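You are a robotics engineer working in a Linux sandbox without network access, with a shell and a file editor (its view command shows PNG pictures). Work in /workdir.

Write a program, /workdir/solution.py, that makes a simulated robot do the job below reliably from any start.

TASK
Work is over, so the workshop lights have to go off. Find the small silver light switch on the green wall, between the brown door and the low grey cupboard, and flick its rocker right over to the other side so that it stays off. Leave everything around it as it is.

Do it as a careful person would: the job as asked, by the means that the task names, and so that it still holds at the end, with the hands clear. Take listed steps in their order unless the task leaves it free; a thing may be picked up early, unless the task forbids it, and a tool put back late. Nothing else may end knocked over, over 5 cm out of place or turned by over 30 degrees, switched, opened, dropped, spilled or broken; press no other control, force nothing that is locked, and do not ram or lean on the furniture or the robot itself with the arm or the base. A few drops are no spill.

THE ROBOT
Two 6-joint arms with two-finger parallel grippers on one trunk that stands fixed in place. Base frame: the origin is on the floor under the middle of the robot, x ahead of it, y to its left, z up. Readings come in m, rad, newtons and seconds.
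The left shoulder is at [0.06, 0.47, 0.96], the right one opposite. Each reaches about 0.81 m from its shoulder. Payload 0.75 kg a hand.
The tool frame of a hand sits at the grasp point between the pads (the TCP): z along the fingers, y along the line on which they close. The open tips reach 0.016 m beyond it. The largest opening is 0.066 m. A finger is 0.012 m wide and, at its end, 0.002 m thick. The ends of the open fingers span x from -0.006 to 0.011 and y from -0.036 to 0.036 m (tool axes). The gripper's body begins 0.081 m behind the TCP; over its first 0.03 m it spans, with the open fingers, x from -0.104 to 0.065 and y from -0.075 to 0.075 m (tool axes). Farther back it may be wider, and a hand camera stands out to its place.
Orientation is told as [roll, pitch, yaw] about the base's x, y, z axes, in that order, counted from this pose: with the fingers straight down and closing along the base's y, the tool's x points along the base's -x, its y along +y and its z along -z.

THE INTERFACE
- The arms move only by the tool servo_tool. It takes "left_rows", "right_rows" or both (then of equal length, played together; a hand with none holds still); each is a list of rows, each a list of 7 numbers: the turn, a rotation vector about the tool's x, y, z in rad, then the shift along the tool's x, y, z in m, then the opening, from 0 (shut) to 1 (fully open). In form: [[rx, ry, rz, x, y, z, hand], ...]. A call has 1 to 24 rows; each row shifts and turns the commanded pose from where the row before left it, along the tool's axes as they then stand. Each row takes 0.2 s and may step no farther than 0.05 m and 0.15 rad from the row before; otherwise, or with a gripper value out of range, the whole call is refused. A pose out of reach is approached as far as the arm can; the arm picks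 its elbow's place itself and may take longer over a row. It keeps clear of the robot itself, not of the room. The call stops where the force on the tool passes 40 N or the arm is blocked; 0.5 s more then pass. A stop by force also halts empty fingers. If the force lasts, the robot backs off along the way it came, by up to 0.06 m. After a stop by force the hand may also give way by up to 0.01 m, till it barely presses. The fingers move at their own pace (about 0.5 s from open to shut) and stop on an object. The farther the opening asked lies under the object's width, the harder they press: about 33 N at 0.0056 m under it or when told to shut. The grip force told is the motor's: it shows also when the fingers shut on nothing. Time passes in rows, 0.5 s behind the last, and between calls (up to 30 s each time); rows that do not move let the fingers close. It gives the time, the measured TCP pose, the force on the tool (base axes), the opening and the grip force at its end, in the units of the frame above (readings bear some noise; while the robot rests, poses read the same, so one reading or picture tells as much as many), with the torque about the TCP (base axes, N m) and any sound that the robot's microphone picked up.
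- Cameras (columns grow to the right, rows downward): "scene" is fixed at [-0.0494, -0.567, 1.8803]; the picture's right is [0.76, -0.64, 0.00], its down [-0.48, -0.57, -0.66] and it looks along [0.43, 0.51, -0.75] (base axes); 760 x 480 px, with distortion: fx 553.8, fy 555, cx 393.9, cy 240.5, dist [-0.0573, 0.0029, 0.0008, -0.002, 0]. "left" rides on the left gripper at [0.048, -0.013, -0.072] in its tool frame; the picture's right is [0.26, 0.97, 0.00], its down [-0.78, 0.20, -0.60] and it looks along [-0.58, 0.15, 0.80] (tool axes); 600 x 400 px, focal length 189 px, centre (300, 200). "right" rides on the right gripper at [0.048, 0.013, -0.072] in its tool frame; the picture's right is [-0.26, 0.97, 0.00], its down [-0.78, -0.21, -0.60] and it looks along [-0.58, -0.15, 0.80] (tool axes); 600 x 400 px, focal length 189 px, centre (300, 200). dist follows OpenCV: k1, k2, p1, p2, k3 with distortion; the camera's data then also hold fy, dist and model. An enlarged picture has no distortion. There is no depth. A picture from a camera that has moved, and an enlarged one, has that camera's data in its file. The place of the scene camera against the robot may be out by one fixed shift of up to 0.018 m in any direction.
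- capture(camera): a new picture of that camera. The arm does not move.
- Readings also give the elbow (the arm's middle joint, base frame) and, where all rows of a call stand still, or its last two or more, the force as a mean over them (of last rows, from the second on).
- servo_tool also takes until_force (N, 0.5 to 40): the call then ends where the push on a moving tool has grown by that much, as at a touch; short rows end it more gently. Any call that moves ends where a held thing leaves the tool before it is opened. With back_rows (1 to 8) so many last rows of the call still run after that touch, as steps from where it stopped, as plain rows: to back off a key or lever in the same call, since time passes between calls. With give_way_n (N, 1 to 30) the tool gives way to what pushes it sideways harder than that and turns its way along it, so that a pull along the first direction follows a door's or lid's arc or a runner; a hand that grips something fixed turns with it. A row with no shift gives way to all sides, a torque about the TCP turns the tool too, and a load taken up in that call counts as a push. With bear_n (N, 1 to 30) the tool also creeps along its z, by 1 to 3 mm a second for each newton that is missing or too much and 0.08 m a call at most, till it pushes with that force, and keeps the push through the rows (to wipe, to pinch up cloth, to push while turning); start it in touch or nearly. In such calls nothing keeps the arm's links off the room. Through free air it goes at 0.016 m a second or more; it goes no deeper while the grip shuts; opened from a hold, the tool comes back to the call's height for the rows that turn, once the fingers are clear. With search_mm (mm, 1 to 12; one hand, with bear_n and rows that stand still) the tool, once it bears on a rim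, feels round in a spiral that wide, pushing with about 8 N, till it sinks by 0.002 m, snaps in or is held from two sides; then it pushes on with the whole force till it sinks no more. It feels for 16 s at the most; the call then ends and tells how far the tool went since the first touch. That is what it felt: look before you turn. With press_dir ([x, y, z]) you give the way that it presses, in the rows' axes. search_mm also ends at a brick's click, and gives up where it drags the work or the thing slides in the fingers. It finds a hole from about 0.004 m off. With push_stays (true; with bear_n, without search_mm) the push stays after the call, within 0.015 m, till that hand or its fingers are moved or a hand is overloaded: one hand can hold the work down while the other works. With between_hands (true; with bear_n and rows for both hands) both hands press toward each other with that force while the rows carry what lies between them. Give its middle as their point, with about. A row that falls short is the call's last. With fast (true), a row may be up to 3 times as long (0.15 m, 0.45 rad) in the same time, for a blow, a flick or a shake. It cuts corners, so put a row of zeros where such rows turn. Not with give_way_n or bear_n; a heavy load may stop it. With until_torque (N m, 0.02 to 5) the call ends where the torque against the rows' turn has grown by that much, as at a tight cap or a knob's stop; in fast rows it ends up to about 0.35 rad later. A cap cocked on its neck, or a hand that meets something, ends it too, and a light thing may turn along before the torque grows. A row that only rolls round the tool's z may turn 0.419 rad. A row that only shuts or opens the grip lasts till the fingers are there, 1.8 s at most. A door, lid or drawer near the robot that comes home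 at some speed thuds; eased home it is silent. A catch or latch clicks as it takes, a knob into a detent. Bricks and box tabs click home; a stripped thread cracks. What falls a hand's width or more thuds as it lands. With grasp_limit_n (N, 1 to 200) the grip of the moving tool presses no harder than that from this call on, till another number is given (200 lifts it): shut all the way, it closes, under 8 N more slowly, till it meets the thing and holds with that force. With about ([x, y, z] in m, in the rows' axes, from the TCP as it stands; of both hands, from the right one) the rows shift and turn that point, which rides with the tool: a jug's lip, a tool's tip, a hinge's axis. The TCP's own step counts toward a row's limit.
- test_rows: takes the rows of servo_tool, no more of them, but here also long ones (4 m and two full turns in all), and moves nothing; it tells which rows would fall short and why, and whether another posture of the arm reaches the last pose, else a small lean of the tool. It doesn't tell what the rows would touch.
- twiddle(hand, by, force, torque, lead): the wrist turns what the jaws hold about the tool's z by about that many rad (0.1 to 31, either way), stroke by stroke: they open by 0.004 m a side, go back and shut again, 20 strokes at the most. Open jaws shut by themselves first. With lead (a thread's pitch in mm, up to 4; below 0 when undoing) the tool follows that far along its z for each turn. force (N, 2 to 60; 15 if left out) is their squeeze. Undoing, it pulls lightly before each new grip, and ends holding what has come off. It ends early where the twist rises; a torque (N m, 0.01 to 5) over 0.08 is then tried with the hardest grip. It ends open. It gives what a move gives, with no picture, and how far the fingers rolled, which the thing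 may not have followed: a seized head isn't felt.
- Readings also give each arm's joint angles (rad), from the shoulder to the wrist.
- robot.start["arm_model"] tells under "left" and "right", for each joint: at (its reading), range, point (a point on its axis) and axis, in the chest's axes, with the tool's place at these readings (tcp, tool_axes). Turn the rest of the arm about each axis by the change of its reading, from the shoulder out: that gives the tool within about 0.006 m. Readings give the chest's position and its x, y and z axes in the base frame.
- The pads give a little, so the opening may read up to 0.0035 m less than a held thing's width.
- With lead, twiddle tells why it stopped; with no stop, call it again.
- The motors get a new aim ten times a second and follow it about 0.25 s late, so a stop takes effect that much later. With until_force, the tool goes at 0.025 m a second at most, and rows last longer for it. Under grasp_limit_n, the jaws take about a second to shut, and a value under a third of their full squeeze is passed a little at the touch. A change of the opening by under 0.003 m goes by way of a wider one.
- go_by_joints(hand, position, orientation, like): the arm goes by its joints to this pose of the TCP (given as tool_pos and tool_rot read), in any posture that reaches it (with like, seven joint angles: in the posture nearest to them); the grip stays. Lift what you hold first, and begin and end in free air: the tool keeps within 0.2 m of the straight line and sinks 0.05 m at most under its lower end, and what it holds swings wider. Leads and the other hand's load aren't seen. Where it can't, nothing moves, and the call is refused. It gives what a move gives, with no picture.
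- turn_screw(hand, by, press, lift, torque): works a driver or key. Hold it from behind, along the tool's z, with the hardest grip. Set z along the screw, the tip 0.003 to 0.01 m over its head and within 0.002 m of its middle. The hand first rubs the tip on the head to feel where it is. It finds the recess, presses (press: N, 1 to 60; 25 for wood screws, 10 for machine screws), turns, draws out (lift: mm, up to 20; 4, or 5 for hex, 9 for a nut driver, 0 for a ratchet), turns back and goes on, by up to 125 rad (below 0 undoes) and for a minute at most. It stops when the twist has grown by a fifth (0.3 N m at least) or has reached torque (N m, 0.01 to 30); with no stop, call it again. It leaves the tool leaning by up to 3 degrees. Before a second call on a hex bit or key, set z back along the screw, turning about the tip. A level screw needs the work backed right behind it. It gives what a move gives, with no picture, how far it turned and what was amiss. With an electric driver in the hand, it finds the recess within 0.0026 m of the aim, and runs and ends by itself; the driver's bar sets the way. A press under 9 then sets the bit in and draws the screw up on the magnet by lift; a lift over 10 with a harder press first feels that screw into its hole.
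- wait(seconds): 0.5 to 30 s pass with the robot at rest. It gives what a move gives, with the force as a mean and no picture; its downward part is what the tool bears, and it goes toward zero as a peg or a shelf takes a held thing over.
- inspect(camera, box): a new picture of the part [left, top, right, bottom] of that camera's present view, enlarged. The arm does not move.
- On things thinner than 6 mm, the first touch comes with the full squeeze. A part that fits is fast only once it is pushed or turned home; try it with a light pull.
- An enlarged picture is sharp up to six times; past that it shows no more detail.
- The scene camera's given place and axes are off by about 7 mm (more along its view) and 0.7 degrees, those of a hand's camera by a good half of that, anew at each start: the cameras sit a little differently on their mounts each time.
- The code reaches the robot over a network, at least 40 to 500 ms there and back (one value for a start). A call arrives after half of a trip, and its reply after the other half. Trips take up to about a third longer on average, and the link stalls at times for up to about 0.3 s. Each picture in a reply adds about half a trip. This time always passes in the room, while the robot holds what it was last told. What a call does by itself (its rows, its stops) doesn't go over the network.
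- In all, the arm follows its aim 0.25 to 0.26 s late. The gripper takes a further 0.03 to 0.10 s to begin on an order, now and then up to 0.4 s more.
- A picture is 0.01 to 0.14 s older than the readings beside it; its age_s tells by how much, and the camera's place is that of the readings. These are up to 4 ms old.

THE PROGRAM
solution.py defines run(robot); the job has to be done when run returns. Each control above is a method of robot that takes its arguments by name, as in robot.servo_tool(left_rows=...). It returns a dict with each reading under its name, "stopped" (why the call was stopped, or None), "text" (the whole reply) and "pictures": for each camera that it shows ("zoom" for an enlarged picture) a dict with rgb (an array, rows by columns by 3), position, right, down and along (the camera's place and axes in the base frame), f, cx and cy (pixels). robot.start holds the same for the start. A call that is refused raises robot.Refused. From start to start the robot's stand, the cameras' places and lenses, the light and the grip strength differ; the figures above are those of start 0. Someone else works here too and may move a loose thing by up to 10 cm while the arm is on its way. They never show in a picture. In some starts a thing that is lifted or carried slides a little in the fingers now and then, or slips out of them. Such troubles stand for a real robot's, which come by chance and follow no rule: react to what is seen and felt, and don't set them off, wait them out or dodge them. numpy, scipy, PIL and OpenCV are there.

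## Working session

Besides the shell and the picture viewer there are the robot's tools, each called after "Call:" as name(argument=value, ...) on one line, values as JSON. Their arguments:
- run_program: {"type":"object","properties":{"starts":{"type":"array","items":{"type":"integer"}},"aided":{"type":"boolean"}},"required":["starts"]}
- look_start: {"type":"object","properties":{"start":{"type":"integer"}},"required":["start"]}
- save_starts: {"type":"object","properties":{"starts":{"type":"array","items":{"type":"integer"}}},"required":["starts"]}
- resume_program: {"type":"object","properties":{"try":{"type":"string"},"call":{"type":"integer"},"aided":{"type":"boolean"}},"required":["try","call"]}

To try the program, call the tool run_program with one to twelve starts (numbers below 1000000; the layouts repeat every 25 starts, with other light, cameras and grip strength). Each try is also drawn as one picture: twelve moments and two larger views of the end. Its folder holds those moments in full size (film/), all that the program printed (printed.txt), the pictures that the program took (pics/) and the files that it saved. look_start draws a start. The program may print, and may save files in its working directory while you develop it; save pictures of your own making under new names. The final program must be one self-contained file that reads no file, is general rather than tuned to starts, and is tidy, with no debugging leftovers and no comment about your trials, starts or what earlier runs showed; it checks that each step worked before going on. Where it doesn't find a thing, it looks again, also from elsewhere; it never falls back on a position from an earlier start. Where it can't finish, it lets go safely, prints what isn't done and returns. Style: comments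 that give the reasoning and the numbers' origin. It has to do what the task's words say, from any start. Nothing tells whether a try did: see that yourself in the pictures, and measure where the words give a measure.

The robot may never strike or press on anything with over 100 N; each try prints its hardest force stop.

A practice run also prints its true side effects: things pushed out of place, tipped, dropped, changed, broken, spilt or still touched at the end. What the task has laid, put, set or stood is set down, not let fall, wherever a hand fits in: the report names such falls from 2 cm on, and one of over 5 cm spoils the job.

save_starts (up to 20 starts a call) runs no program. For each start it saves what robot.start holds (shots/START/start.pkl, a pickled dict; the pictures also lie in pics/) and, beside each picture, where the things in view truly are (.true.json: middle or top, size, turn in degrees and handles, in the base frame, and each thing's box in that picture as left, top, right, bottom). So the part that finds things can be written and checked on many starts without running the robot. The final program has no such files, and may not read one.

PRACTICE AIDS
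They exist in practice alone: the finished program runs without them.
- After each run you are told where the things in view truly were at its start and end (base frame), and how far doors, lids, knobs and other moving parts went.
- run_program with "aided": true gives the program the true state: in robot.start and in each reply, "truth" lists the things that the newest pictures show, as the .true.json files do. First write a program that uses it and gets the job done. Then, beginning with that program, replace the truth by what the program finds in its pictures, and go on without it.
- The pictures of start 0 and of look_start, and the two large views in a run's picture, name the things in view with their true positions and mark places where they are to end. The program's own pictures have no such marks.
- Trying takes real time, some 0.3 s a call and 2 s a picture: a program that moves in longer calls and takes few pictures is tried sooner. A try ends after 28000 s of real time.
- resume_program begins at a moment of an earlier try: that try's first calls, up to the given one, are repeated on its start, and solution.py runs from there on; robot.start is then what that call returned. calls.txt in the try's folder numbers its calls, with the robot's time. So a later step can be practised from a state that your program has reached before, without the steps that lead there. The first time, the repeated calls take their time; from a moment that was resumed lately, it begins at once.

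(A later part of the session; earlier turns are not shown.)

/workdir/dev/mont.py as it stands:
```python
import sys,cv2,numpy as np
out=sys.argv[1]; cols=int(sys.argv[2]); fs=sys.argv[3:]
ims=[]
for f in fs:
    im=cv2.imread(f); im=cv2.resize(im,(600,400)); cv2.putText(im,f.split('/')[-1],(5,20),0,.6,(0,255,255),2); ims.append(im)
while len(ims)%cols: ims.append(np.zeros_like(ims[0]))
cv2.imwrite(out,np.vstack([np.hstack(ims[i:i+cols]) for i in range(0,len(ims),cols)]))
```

View /workdir/runs/011_start3202/film.png

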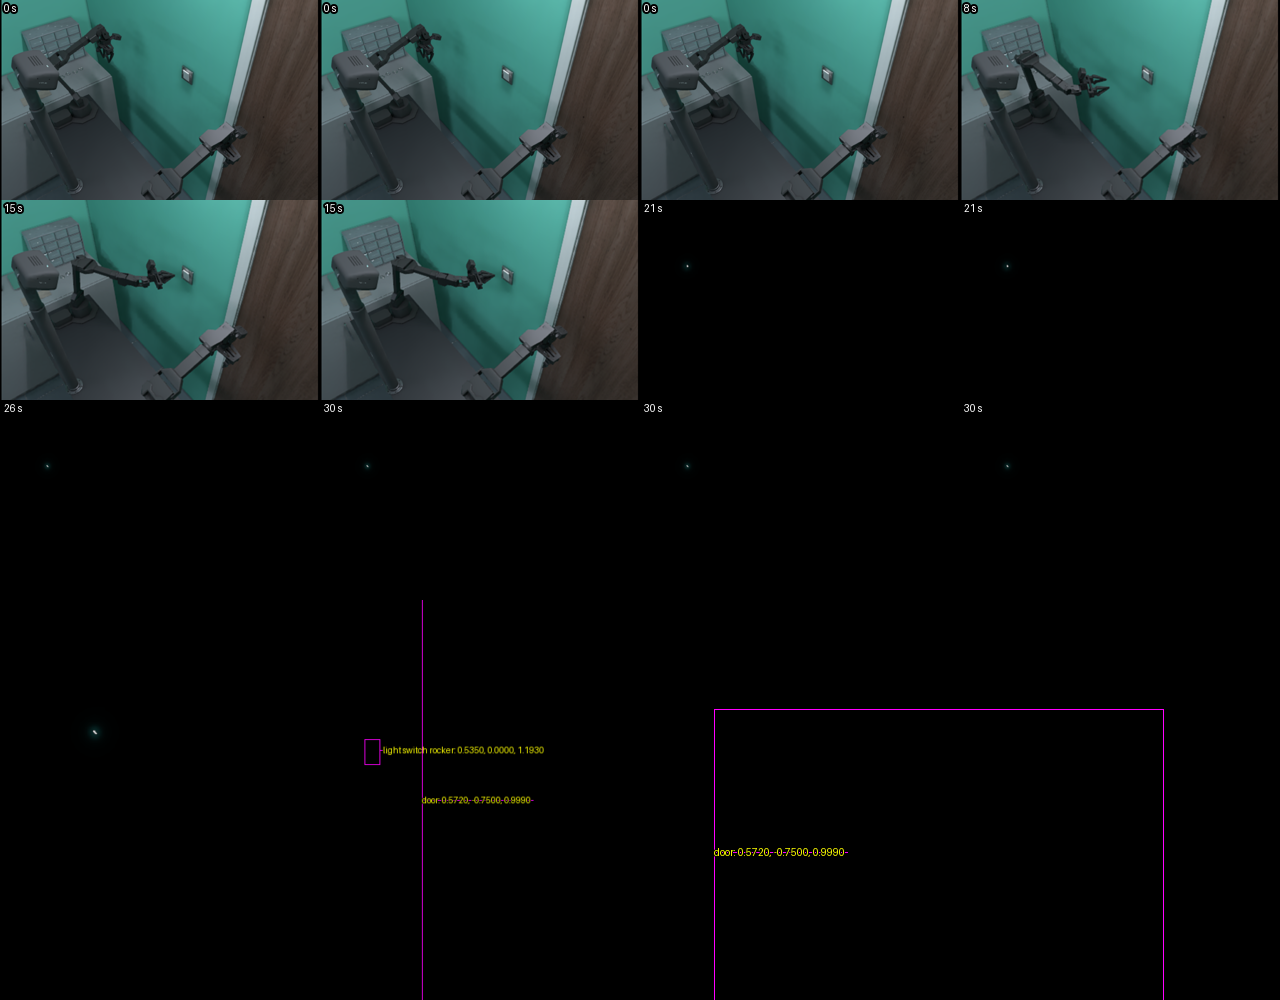

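Call:
run_program(starts=[114212,215313,316414,417515,518616,619717,720818,821919,923020,24121,125222,226323])

```text
start 114212: the program ran to its end; ended at 39 s after 21 calls; force stops 0; side effects: none; picture: runs/012_start114212/film.png
truly, at the start (base frame, m): light switch rocker middle [0.535, 0.05, 1.193], turned to 7.0 degrees (shut -7.0, open 7.0); door middle [0.572, -0.7, 0.999], turned to 0.0 degrees (shut 0.0, open 100.0)
truly, at the end (base frame, m): light switch rocker middle [0.535, 0.05, 1.193], turned to -7.0 degrees (shut -7.0, open 7.0); door middle [0.572, -0.7, 0.999], turned to 0.0 degrees (shut 0.0, open 100.0)
truly, parts that move: light switch rocker turns from -7 (shut) to 7 (open) degrees: 7 at the start, -7 to 7 on the way, -7 at the end; door turns from 0 (shut) to 100 (open) degrees: 0 at the start, 0 to 0 on the way, 0 at the end
The light is off.

start 215313: the program ran to its end; ended at 28 s after 21 calls; force stops 0; side effects: none; picture: runs/012_start215313/film.png
truly, at the start (base frame, m): light switch rocker middle [0.585, 0.0, 1.193], turned to 7.0 degrees (shut -7.0, open 7.0)
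truly, at the end (base frame, m): light switch rocker middle [0.585, 0.0, 1.193], turned to -7.0 degrees (shut -7.0, open 7.0)
truly, parts that move: light switch rocker turns from -7 (shut) to 7 (open) degrees: 7 at the start, -7 to 7 on the way, -7 at the end
The light is off.

start 316414: the program ran to its end; ended at 26 s after 21 calls; force stops 0; side effects: none; picture: runs/012_start316414/film.png
truly, at the start (base frame, m): light switch rocker middle [0.535, 0.0, 1.193], turned to 7.0 degrees (shut -7.0, open 7.0); door middle [0.572, -0.75, 0.999], turned to 0.0 degrees (shut 0.0, open 100.0)
truly, at the end (base frame, m): light switch rocker middle [0.535, 0.0, 1.193], turned to -7.0 degrees (shut -7.0, open 7.0); door middle [0.572, -0.75, 0.999], turned to 0.0 degrees (shut 0.0, open 100.0)
truly, parts that move: light switch rocker turns from -7 (shut) to 7 (open) degrees: 7 at the start, -7 to 7 on the way, -7 at the end; door turns from 0 (shut) to 100 (open) degrees: 0 at the start, 0 to 0 on the way, 0 at the end
The light is off.

start 417515: the program ran to its end; ended at 32 s after 22 calls; force stops 0; side effects: none; picture: runs/012_start417515/film.png
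truly, at the start (base frame, m): light switch rocker middle [0.535, 0.0, 1.193], turned to 7.0 degrees (shut -7.0, open 7.0); door middle [0.572, -0.75, 0.999], turned to 0.0 degrees (shut 0.0, open 100.0)
truly, at the end (base frame, m): light switch rocker middle [0.535, 0.0, 1.193], turned to -7.0 degrees (shut -7.0, open 7.0); door middle [0.572, -0.75, 0.999], turned to 0.0 degrees (shut 0.0, open 100.0)
truly, parts that move: light switch rocker turns from -7 (shut) to 7 (open) degrees: 7 at the start, -7 to 7 on the way, -7 at the end; door turns from 0 (shut) to 100 (open) degrees: 0 at the start, 0 to 0 on the way, 0 at the end
The light is off.

start 518616: the program ran to its end; ended at 27 s after 22 calls; force stops 0; side effects: none; picture: runs/012_start518616/film.png
truly, at the start (base frame, m): light switch rocker middle [0.535, 0.0, 1.193], turned to 7.0 degrees (shut -7.0, open 7.0); door middle [0.572, -0.75, 0.999], turned to 0.0 degrees (shut 0.0, open 100.0)
truly, at the end (base frame, m): light switch rocker middle [0.535, 0.0, 1.193], turned to -7.0 degrees (shut -7.0, open 7.0); door middle [0.572, -0.75, 0.999], turned to 0.0 degrees (shut 0.0, open 100.0)
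truly, parts that move: light switch rocker turns from -7 (shut) to 7 (open) degrees: 7 at the start, -7 to 7 on the way, -7 at the end; door turns from 0 (shut) to 100 (open) degrees: 0 at the start, 0 to 0 on the way, 0 at the end
The light is off.

start 619717: the program ran to its end; ended at 27 s after 21 calls; force stops 0; side effects: none; picture: runs/012_start619717/film.png
truly, at the start (base frame, m): light switch rocker middle [0.535, 0.0, 1.193], turned to 7.0 degrees (shut -7.0, open 7.0); door middle [0.572, -0.75, 0.999], turned to 0.0 degrees (shut 0.0, open 100.0)
truly, at the end (base frame, m): light switch rocker middle [0.535, 0.0, 1.193], turned to -7.0 degrees (shut -7.0, open 7.0); door middle [0.572, -0.75, 0.999], turned to 0.0 degrees (shut 0.0, open 100.0)
truly, parts that move: light switch rocker turns from -7 (shut) to 7 (open) degrees: 7 at the start, -7 to 7 on the way, -7 at the end; door turns from 0 (shut) to 100 (open) degrees: 0 at the start, 0 to 0 on the way, 0 at the end
The light is off.

start 720818: the program ran to its end; ended at 33 s after 21 calls; force stops 0; side effects: none; picture: runs/012_start720818/film.png
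truly, at the start (base frame, m): light switch rocker middle [0.535, 0.0, 1.193], turned to 7.0 degrees (shut -7.0, open 7.0); door middle [0.572, -0.75, 0.999], turned to 0.0 degrees (shut 0.0, open 100.0)
truly, at the end (base frame, m): light switch rocker middle [0.535, 0.0, 1.193], turned to -7.0 degrees (shut -7.0, open 7.0); door middle [0.572, -0.75, 0.999], turned to 0.0 degrees (shut 0.0, open 100.0)
truly, parts that move: light switch rocker turns from -7 (shut) to 7 (open) degrees: 7 at the start, -7 to 7 on the way, -7 at the end; door turns from 0 (shut) to 100 (open) degrees: 0 at the start, 0 to 0 on the way, 0 at the end
The light is off.

start 821919: the program ran to its end; ended at 27 s after 21 calls; force stops 0; side effects: none; picture: runs/012_start821919/film.png
truly, at the start (base frame, m): light switch rocker middle [0.535, 0.0, 1.193], turned to 7.0 degrees (shut -7.0, open 7.0); door middle [0.572, -0.75, 0.999], turned to 0.0 degrees (shut 0.0, open 100.0)
truly, at the end (base frame, m): light switch rocker middle [0.535, 0.0, 1.193], turned to -7.0 degrees (shut -7.0, open 7.0); door middle [0.572, -0.75, 0.999], turned to 0.0 degrees (shut 0.0, open 100.0)
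truly, parts that move: light switch rocker turns from -7 (shut) to 7 (open) degrees: 7 at the start, -7 to 7 on the way, -7 at the end; door turns from 0 (shut) to 100 (open) degrees: 0 at the start, 0 to 0 on the way, 0 at the end
The light is off.

start 923020: the program ran to its end; ended at 33 s after 22 calls; force stops 0; side effects: none; picture: runs/012_start923020/film.png
truly, at the start (base frame, m): light switch rocker middle [0.535, 0.0, 1.193], turned to 7.0 degrees (shut -7.0, open 7.0); door middle [0.572, -0.75, 0.999], turned to 0.0 degrees (shut 0.0, open 100.0)
truly, at the end (base frame, m): light switch rocker middle [0.535, 0.0, 1.193], turned to -7.0 degrees (shut -7.0, open 7.0); door middle [0.572, -0.75, 0.999], turned to 0.0 degrees (shut 0.0, open 100.0)
truly, parts that move: light switch rocker turns from -7 (shut) to 7 (open) degrees: 7 at the start, -7 to 7 on the way, -7 at the end; door turns from 0 (shut) to 100 (open) degrees: 0 at the start, 0 to 0 on the way, 0 at the end
The light is off.

start 24121: the program ran to its end; ended at 29 s after 21 calls; force stops 0; side effects: none; picture: runs/012_start24121/film.png
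truly, at the start (base frame, m): light switch rocker middle [0.535, 0.0, 1.193], turned to 7.0 degrees (shut -7.0, open 7.0); door middle [0.572, -0.75, 0.999], turned to 0.0 degrees (shut 0.0, open 100.0)
truly, at the end (base frame, m): light switch rocker middle [0.535, 0.0, 1.193], turned to -7.0 degrees (shut -7.0, open 7.0); door middle [0.572, -0.75, 0.999], turned to 0.0 degrees (shut 0.0, open 100.0)
truly, parts that move: light switch rocker turns from -7 (shut) to 7 (open) degrees: 7 at the start, -7 to 7 on the way, -7 at the end; door turns from 0 (shut) to 100 (open) degrees: 0 at the start, 0 to 0 on the way, 0 at the end
The light is off.

start 125222: the program ran to its end; ended at 30 s after 23 calls; force stops 0; side effects: none; picture: runs/012_start125222/film.png
truly, at the start (base frame, m): light switch rocker middle [0.535, 0.0, 1.193], turned to 7.0 degrees (shut -7.0, open 7.0); door middle [0.572, -0.75, 0.999], turned to 0.0 degrees (shut 0.0, open 100.0)
truly, at the end (base frame, m): light switch rocker middle [0.535, 0.0, 1.193], turned to -7.0 degrees (shut -7.0, open 7.0); door middle [0.572, -0.75, 0.999], turned to 0.0 degrees (shut 0.0, open 100.0)
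truly, parts that move: light switch rocker turns from -7 (shut) to 7 (open) degrees: 7 at the start, -7 to 7 on the way, -7 at the end; door turns from 0 (shut) to 100 (open) degrees: 0 at the start, 0 to 0 on the way, 0 at the end
The light is off.

start 226323: the program ran to its end; ended at 29 s after 21 calls; force stops 0; side effects: none; picture: runs/012_start226323/film.png
truly, at the start (base frame, m): light switch rocker middle [0.535, 0.0, 1.193], turned to 7.0 degrees (shut -7.0, open 7.0); door middle [0.572, -0.75, 0.999], turned to 0.0 degrees (shut 0.0, open 100.0)
truly, at the end (base frame, m): light switch rocker middle [0.535, 0.0, 1.193], turned to -7.0 degrees (shut -7.0, open 7.0); door middle [0.572, -0.75, 0.999], turned to 0.0 degrees (shut 0.0, open 100.0)
truly, parts that move: light switch rocker turns from -7 (shut) to 7 (open) degrees: 7 at the start, -7 to 7 on the way, -7 at the end; door turns from 0 (shut) to 100 (open) degrees: 0 at the start, 0 to 0 on the way, 0 at the end
The light is off.
```

Call:
run_program(starts=[327424,428577,77,158,999999,640031,55555,31416,271828,141421,173205,86])

```text
start 327424: the program ran to its end; ended at 27 s after 21 calls; force stops 0; side effects: none; picture: runs/013_start327424/film.png
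truly, at the start (base frame, m): light switch rocker middle [0.535, 0.0, 1.193], turned to 7.0 degrees (shut -7.0, open 7.0); door middle [0.572, -0.75, 0.999], turned to 0.0 degrees (shut 0.0, open 100.0)
truly, at the end (base frame, m): light switch rocker middle [0.535, 0.0, 1.193], turned to -7.0 degrees (shut -7.0, open 7.0); door middle [0.572, -0.75, 0.999], turned to 0.0 degrees (shut 0.0, open 100.0)
truly, parts that move: light switch rocker turns from -7 (shut) to 7 (open) degrees: 7 at the start, -7 to 7 on the way, -7 at the end; door turns from 0 (shut) to 100 (open) degrees: 0 at the start, 0 to 0 on the way, 0 at the end
The light is off.

start 428577: the program ran to its end; ended at 28 s after 25 calls; force stops 0; side effects: none; picture: runs/013_start428577/film.png
truly, at the start (base frame, m): light switch rocker middle [0.535, 0.0, 1.193], turned to 7.0 degrees (shut -7.0, open 7.0); door middle [0.572, -0.75, 0.999], turned to 0.0 degrees (shut 0.0, open 100.0)
truly, at the end (base frame, m): light switch rocker middle [0.535, 0.0, 1.193], turned to -7.0 degrees (shut -7.0, open 7.0); door middle [0.572, -0.75, 0.999], turned to 0.0 degrees (shut 0.0, open 100.0)
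truly, parts that move: light switch rocker turns from -7 (shut) to 7 (open) degrees: 7 at the start, -7 to 7 on the way, -7 at the end; door turns from 0 (shut) to 100 (open) degrees: 0 at the start, 0 to 0 on the way, 0 at the end
The light is off.

start 77: the program ran to its end; ended at 32 s after 21 calls; force stops 0; side effects: none; picture: runs/013_start77/film.png
truly, at the start (base frame, m): light switch rocker middle [0.535, 0.0, 1.193], turned to 7.0 degrees (shut -7.0, open 7.0); door middle [0.572, -0.75, 0.999], turned to 0.0 degrees (shut 0.0, open 100.0)
truly, at the end (base frame, m): light switch rocker middle [0.535, 0.0, 1.193], turned to -7.0 degrees (shut -7.0, open 7.0); door middle [0.572, -0.75, 0.999], turned to 0.0 degrees (shut 0.0, open 100.0)
truly, parts that move: light switch rocker turns from -7 (shut) to 7 (open) degrees: 7 at the start, -7 to 7 on the way, -7 at the end; door turns from 0 (shut) to 100 (open) degrees: 0 at the start, 0 to 0 on the way, 0 at the end
The light is off.

start 158: the program ran to its end; ended at 37 s after 23 calls; force stops 0; side effects: none; picture: runs/013_start158/film.png
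truly, at the start (base frame, m): light switch rocker middle [0.535, 0.0, 1.193], turned to 7.0 degrees (shut -7.0, open 7.0); door middle [0.572, -0.75, 0.999], turned to 0.0 degrees (shut 0.0, open 100.0)
truly, at the end (base frame, m): light switch rocker middle [0.535, 0.0, 1.193], turned to -6.9 degrees (shut -7.0, open 7.0); door middle [0.572, -0.75, 0.999], turned to 0.0 degrees (shut 0.0, open 100.0)
truly, parts that move: light switch rocker turns from -7 (shut) to 7 (open) degrees: 7 at the start, -7 to 7 on the way, -6.9 at the end; door turns from 0 (shut) to 100 (open) degrees: 0 at the start, 0 to 0 on the way, 0 at the end
The light is off.

start 999999: the program ran to its end; ended at 27 s after 21 calls; force stops 0; side effects: none; picture: runs/013_start999999/film.png
truly, at the start (base frame, m): light switch rocker middle [0.535, 0.0, 1.193], turned to 7.0 degrees (shut -7.0, open 7.0); door middle [0.572, -0.75, 0.999], turned to 0.0 degrees (shut 0.0, open 100.0)
truly, at the end (base frame, m): light switch rocker middle [0.535, 0.0, 1.193], turned to -7.0 degrees (shut -7.0, open 7.0); door middle [0.572, -0.75, 0.999], turned to 0.0 degrees (shut 0.0, open 100.0)
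truly, parts that move: light switch rocker turns from -7 (shut) to 7 (open) degrees: 7 at the start, -7 to 7 on the way, -7 at the end; door turns from 0 (shut) to 100 (open) degrees: 0 at the start, 0 to 0 on the way, 0 at the end
The light is off.

start 640031: the program ran to its end; ended at 34 s after 21 calls; force stops 0; side effects: none; picture: runs/013_start640031/film.png
truly, at the start (base frame, m): light switch rocker middle [0.535, 0.05, 1.193], turned to 7.0 degrees (shut -7.0, open 7.0); door middle [0.572, -0.7, 0.999], turned to 0.0 degrees (shut 0.0, open 100.0)
truly, at the end (base frame, m): light switch rocker middle [0.535, 0.05, 1.193], turned to -7.0 degrees (shut -7.0, open 7.0); door middle [0.572, -0.7, 0.999], turned to 0.0 degrees (shut 0.0, open 100.0)
truly, parts that move: light switch rocker turns from -7 (shut) to 7 (open) degrees: 7 at the start, -7 to 7 on the way, -7 at the end; door turns from 0 (shut) to 100 (open) degrees: 0 at the start, 0 to 0 on the way, 0 at the end
The light is off.

start 55555: the program ran to its end; ended at 27 s after 21 calls; force stops 0; side effects: none; picture: runs/013_start55555/film.png
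truly, at the start (base frame, m): light switch rocker middle [0.535, 0.0, 1.193], turned to 7.0 degrees (shut -7.0, open 7.0); door middle [0.572, -0.75, 0.999], turned to 0.0 degrees (shut 0.0, open 100.0)
truly, at the end (base frame, m): light switch rocker middle [0.535, 0.0, 1.193], turned to -7.0 degrees (shut -7.0, open 7.0); door middle [0.572, -0.75, 0.999], turned to 0.0 degrees (shut 0.0, open 100.0)
truly, parts that move: light switch rocker turns from -7 (shut) to 7 (open) degrees: 7 at the start, -7 to 7 on the way, -7 at the end; door turns from 0 (shut) to 100 (open) degrees: 0 at the start, 0 to 0 on the way, 0 at the end
The light is off.

start 31416: the program ran to its end; ended at 30 s after 21 calls; force stops 0; side effects: none; picture: runs/013_start31416/film.png
truly, at the start (base frame, m): light switch rocker middle [0.535, 0.0, 1.193], turned to 7.0 degrees (shut -7.0, open 7.0); door middle [0.572, -0.75, 0.999], turned to 0.0 degrees (shut 0.0, open 100.0)
truly, at the end (base frame, m): light switch rocker middle [0.535, 0.0, 1.193], turned to -7.0 degrees (shut -7.0, open 7.0); door middle [0.572, -0.75, 0.999], turned to 0.0 degrees (shut 0.0, open 100.0)
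truly, parts that move: light switch rocker turns from -7 (shut) to 7 (open) degrees: 7 at the start, -7 to 7 on the way, -7 at the end; door turns from 0 (shut) to 100 (open) degrees: 0 at the start, 0 to 0 on the way, 0 at the end
The light is off.

start 271828: the program ran to its end; ended at 31 s after 21 calls; force stops 0; side effects: none; picture: runs/013_start271828/film.png
truly, at the start (base frame, m): light switch rocker middle [0.535, 0.05, 1.193], turned to 7.0 degrees (shut -7.0, open 7.0); door middle [0.572, -0.7, 0.999], turned to 0.0 degrees (shut 0.0, open 100.0)
truly, at the end (base frame, m): light switch rocker middle [0.535, 0.05, 1.193], turned to -7.0 degrees (shut -7.0, open 7.0); door middle [0.572, -0.7, 0.999], turned to 0.0 degrees (shut 0.0, open 100.0)
truly, parts that move: light switch rocker turns from -7 (shut) to 7 (open) degrees: 7 at the start, -7 to 7 on the way, -7 at the end; door turns from 0 (shut) to 100 (open) degrees: 0 at the start, 0 to 0 on the way, 0 at the end
The light is off.

start 141421: the program ran to its end; ended at 35 s after 22 calls; force stops 0; side effects: none; picture: runs/013_start141421/film.png
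truly, at the start (base frame, m): light switch rocker middle [0.535, 0.0, 1.193], turned to 7.0 degrees (shut -7.0, open 7.0); door middle [0.572, -0.75, 0.999], turned to 0.0 degrees (shut 0.0, open 100.0)
truly, at the end (base frame, m): light switch rocker middle [0.535, 0.0, 1.193], turned to -7.0 degrees (shut -7.0, open 7.0); door middle [0.572, -0.75, 0.999], turned to 0.0 degrees (shut 0.0, open 100.0)
truly, parts that move: light switch rocker turns from -7 (shut) to 7 (open) degrees: 7 at the start, -7 to 7 on the way, -7 at the end; door turns from 0 (shut) to 100 (open) degrees: 0 at the start, 0 to 0 on the way, 0 at the end
The light is off.

start 173205: the program ran to its end; ended at 30 s after 22 calls; force stops 0; side effects: none; picture: runs/013_start173205/film.png
truly, at the start (base frame, m): light switch rocker middle [0.535, 0.0, 1.193], turned to 7.0 degrees (shut -7.0, open 7.0); door middle [0.572, -0.75, 0.999], turned to 0.0 degrees (shut 0.0, open 100.0)
truly, at the end (base frame, m): light switch rocker middle [0.535, 0.0, 1.193], turned to -7.0 degrees (shut -7.0, open 7.0); door middle [0.572, -0.75, 0.999], turned to 0.0 degrees (shut 0.0, open 100.0)
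truly, parts that move: light switch rocker turns from -7 (shut) to 7 (open) degrees: 7 at the start, -7 to 7 on the way, -7 at the end; door turns from 0 (shut) to 100 (open) degrees: 0 at the start, 0 to 0 on the way, 0 at the end
The light is off.

start 86: the program ran to its end; ended at 29 s after 22 calls; force stops 0; side effects: none; picture: runs/013_start86/film.png
truly, at the start (base frame, m): light switch rocker middle [0.535, 0.0, 1.193], turned to 7.0 degrees (shut -7.0, open 7.0); door middle [0.572, -0.75, 0.999], turned to 0.0 degrees (shut 0.0, open 100.0)
truly, at the end (base frame, m): light switch rocker middle [0.535, 0.0, 1.193], turned to -7.0 degrees (shut -7.0, open 7.0); door middle [0.572, -0.75, 0.999], turned to 0.0 degrees (shut 0.0, open 100.0)
truly, parts that move: light switch rocker turns from -7 (shut) to 7 (open) degrees: 7 at the start, -7 to 7 on the way, -7 at the end; door turns from 0 (shut) to 100 (open) degrees: 0 at the start, 0 to 0 on the way, 0 at the end
The light is off.
```

```bash
cd /workdir && cmp solution.py dev/clean.py && cmp solution.py runs/013_start158/solution.py && echo same; cat runs/013_start158/calls.txt; ls runs/013_start158/pics/*.png; P=runs/013_start158/pics; python3 dev/mont.py dev/m.png 3 $(ls $P/*.png | tail -9)
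```

```text
same
1 0.3 s capture
2 0.9 s inspect
3 7.4 s servo_tool
4 7.8 s capture
5 8.4 s inspect
6 9.7 s inspect
7 10.9 s inspect
8 12.2 s capture
9 12.9 s inspect
10 14.6 s servo_tool
11 15.0 s capture
12 15.6 s inspect
13 18.1 s servo_tool
14 18.6 s capture
15 19.2 s inspect
16 22.0 s servo_tool
17 25.6 s servo_tool
18 27.0 s servo_tool
19 28.8 s servo_tool
20 31.2 s servo_tool
21 31.6 s capture
22 36.1 s servo_tool
23 36.5 s capture
runs/013_start158/pics/000_left.png
runs/013_start158/pics/000_right.png
runs/013_start158/pics/000_scene.png
runs/013_start158/pics/001_scene.png
runs/013_start158/pics/002_zoom.png
runs/013_start158/pics/005_left.png
runs/013_start158/pics/006_zoom.png
runs/013_start158/pics/007_zoom.png
runs/013_start158/pics/008_zoom.png
runs/013_start158/pics/009_left.png
runs/013_start158/pics/010_zoom.png
runs/013_start158/pics/013_left.png
runs/013_start158/pics/014_zoom.png
runs/013_start158/pics/017_left.png
runs/013_start158/pics/018_zoom.png
runs/013_start158/pics/026_scene.png
runs/013_start158/pics/028_scene.png
```

View /workdir/dev/m.png

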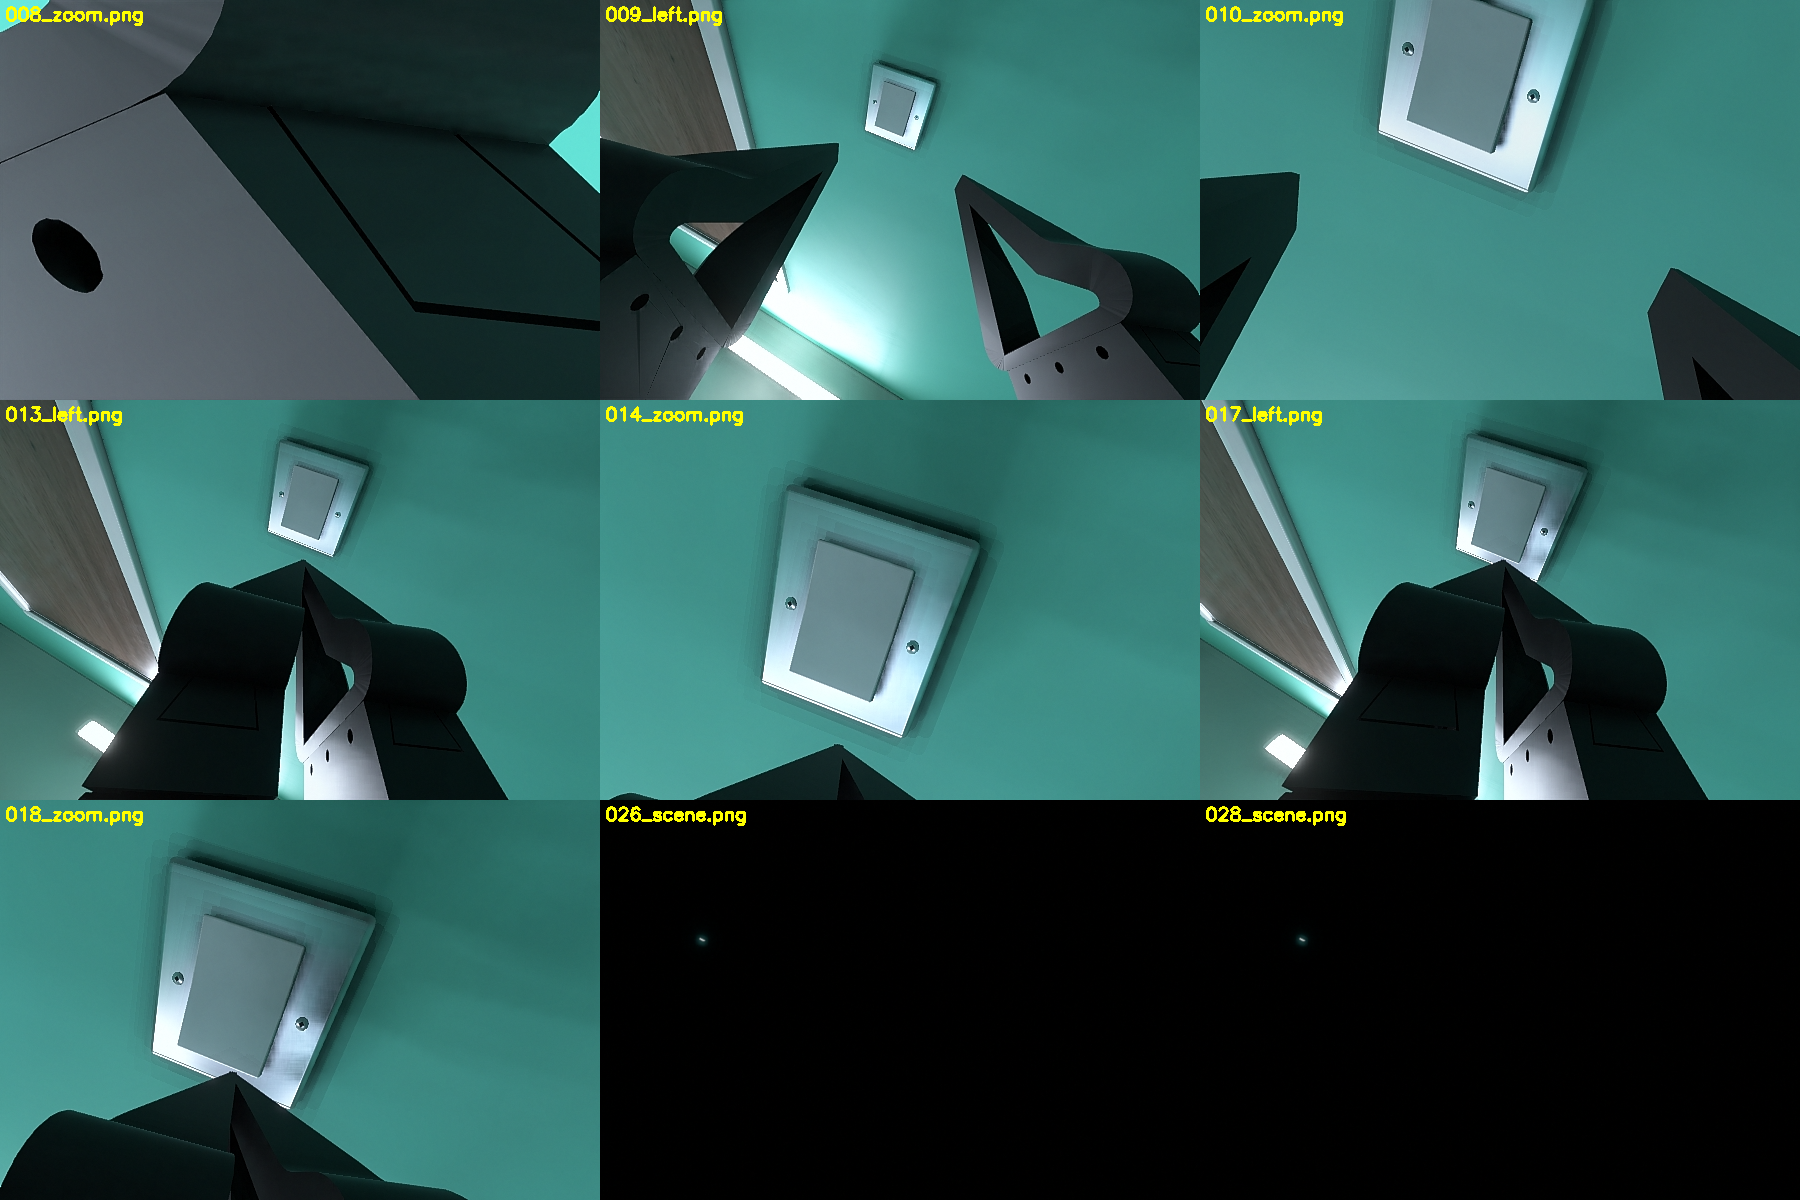

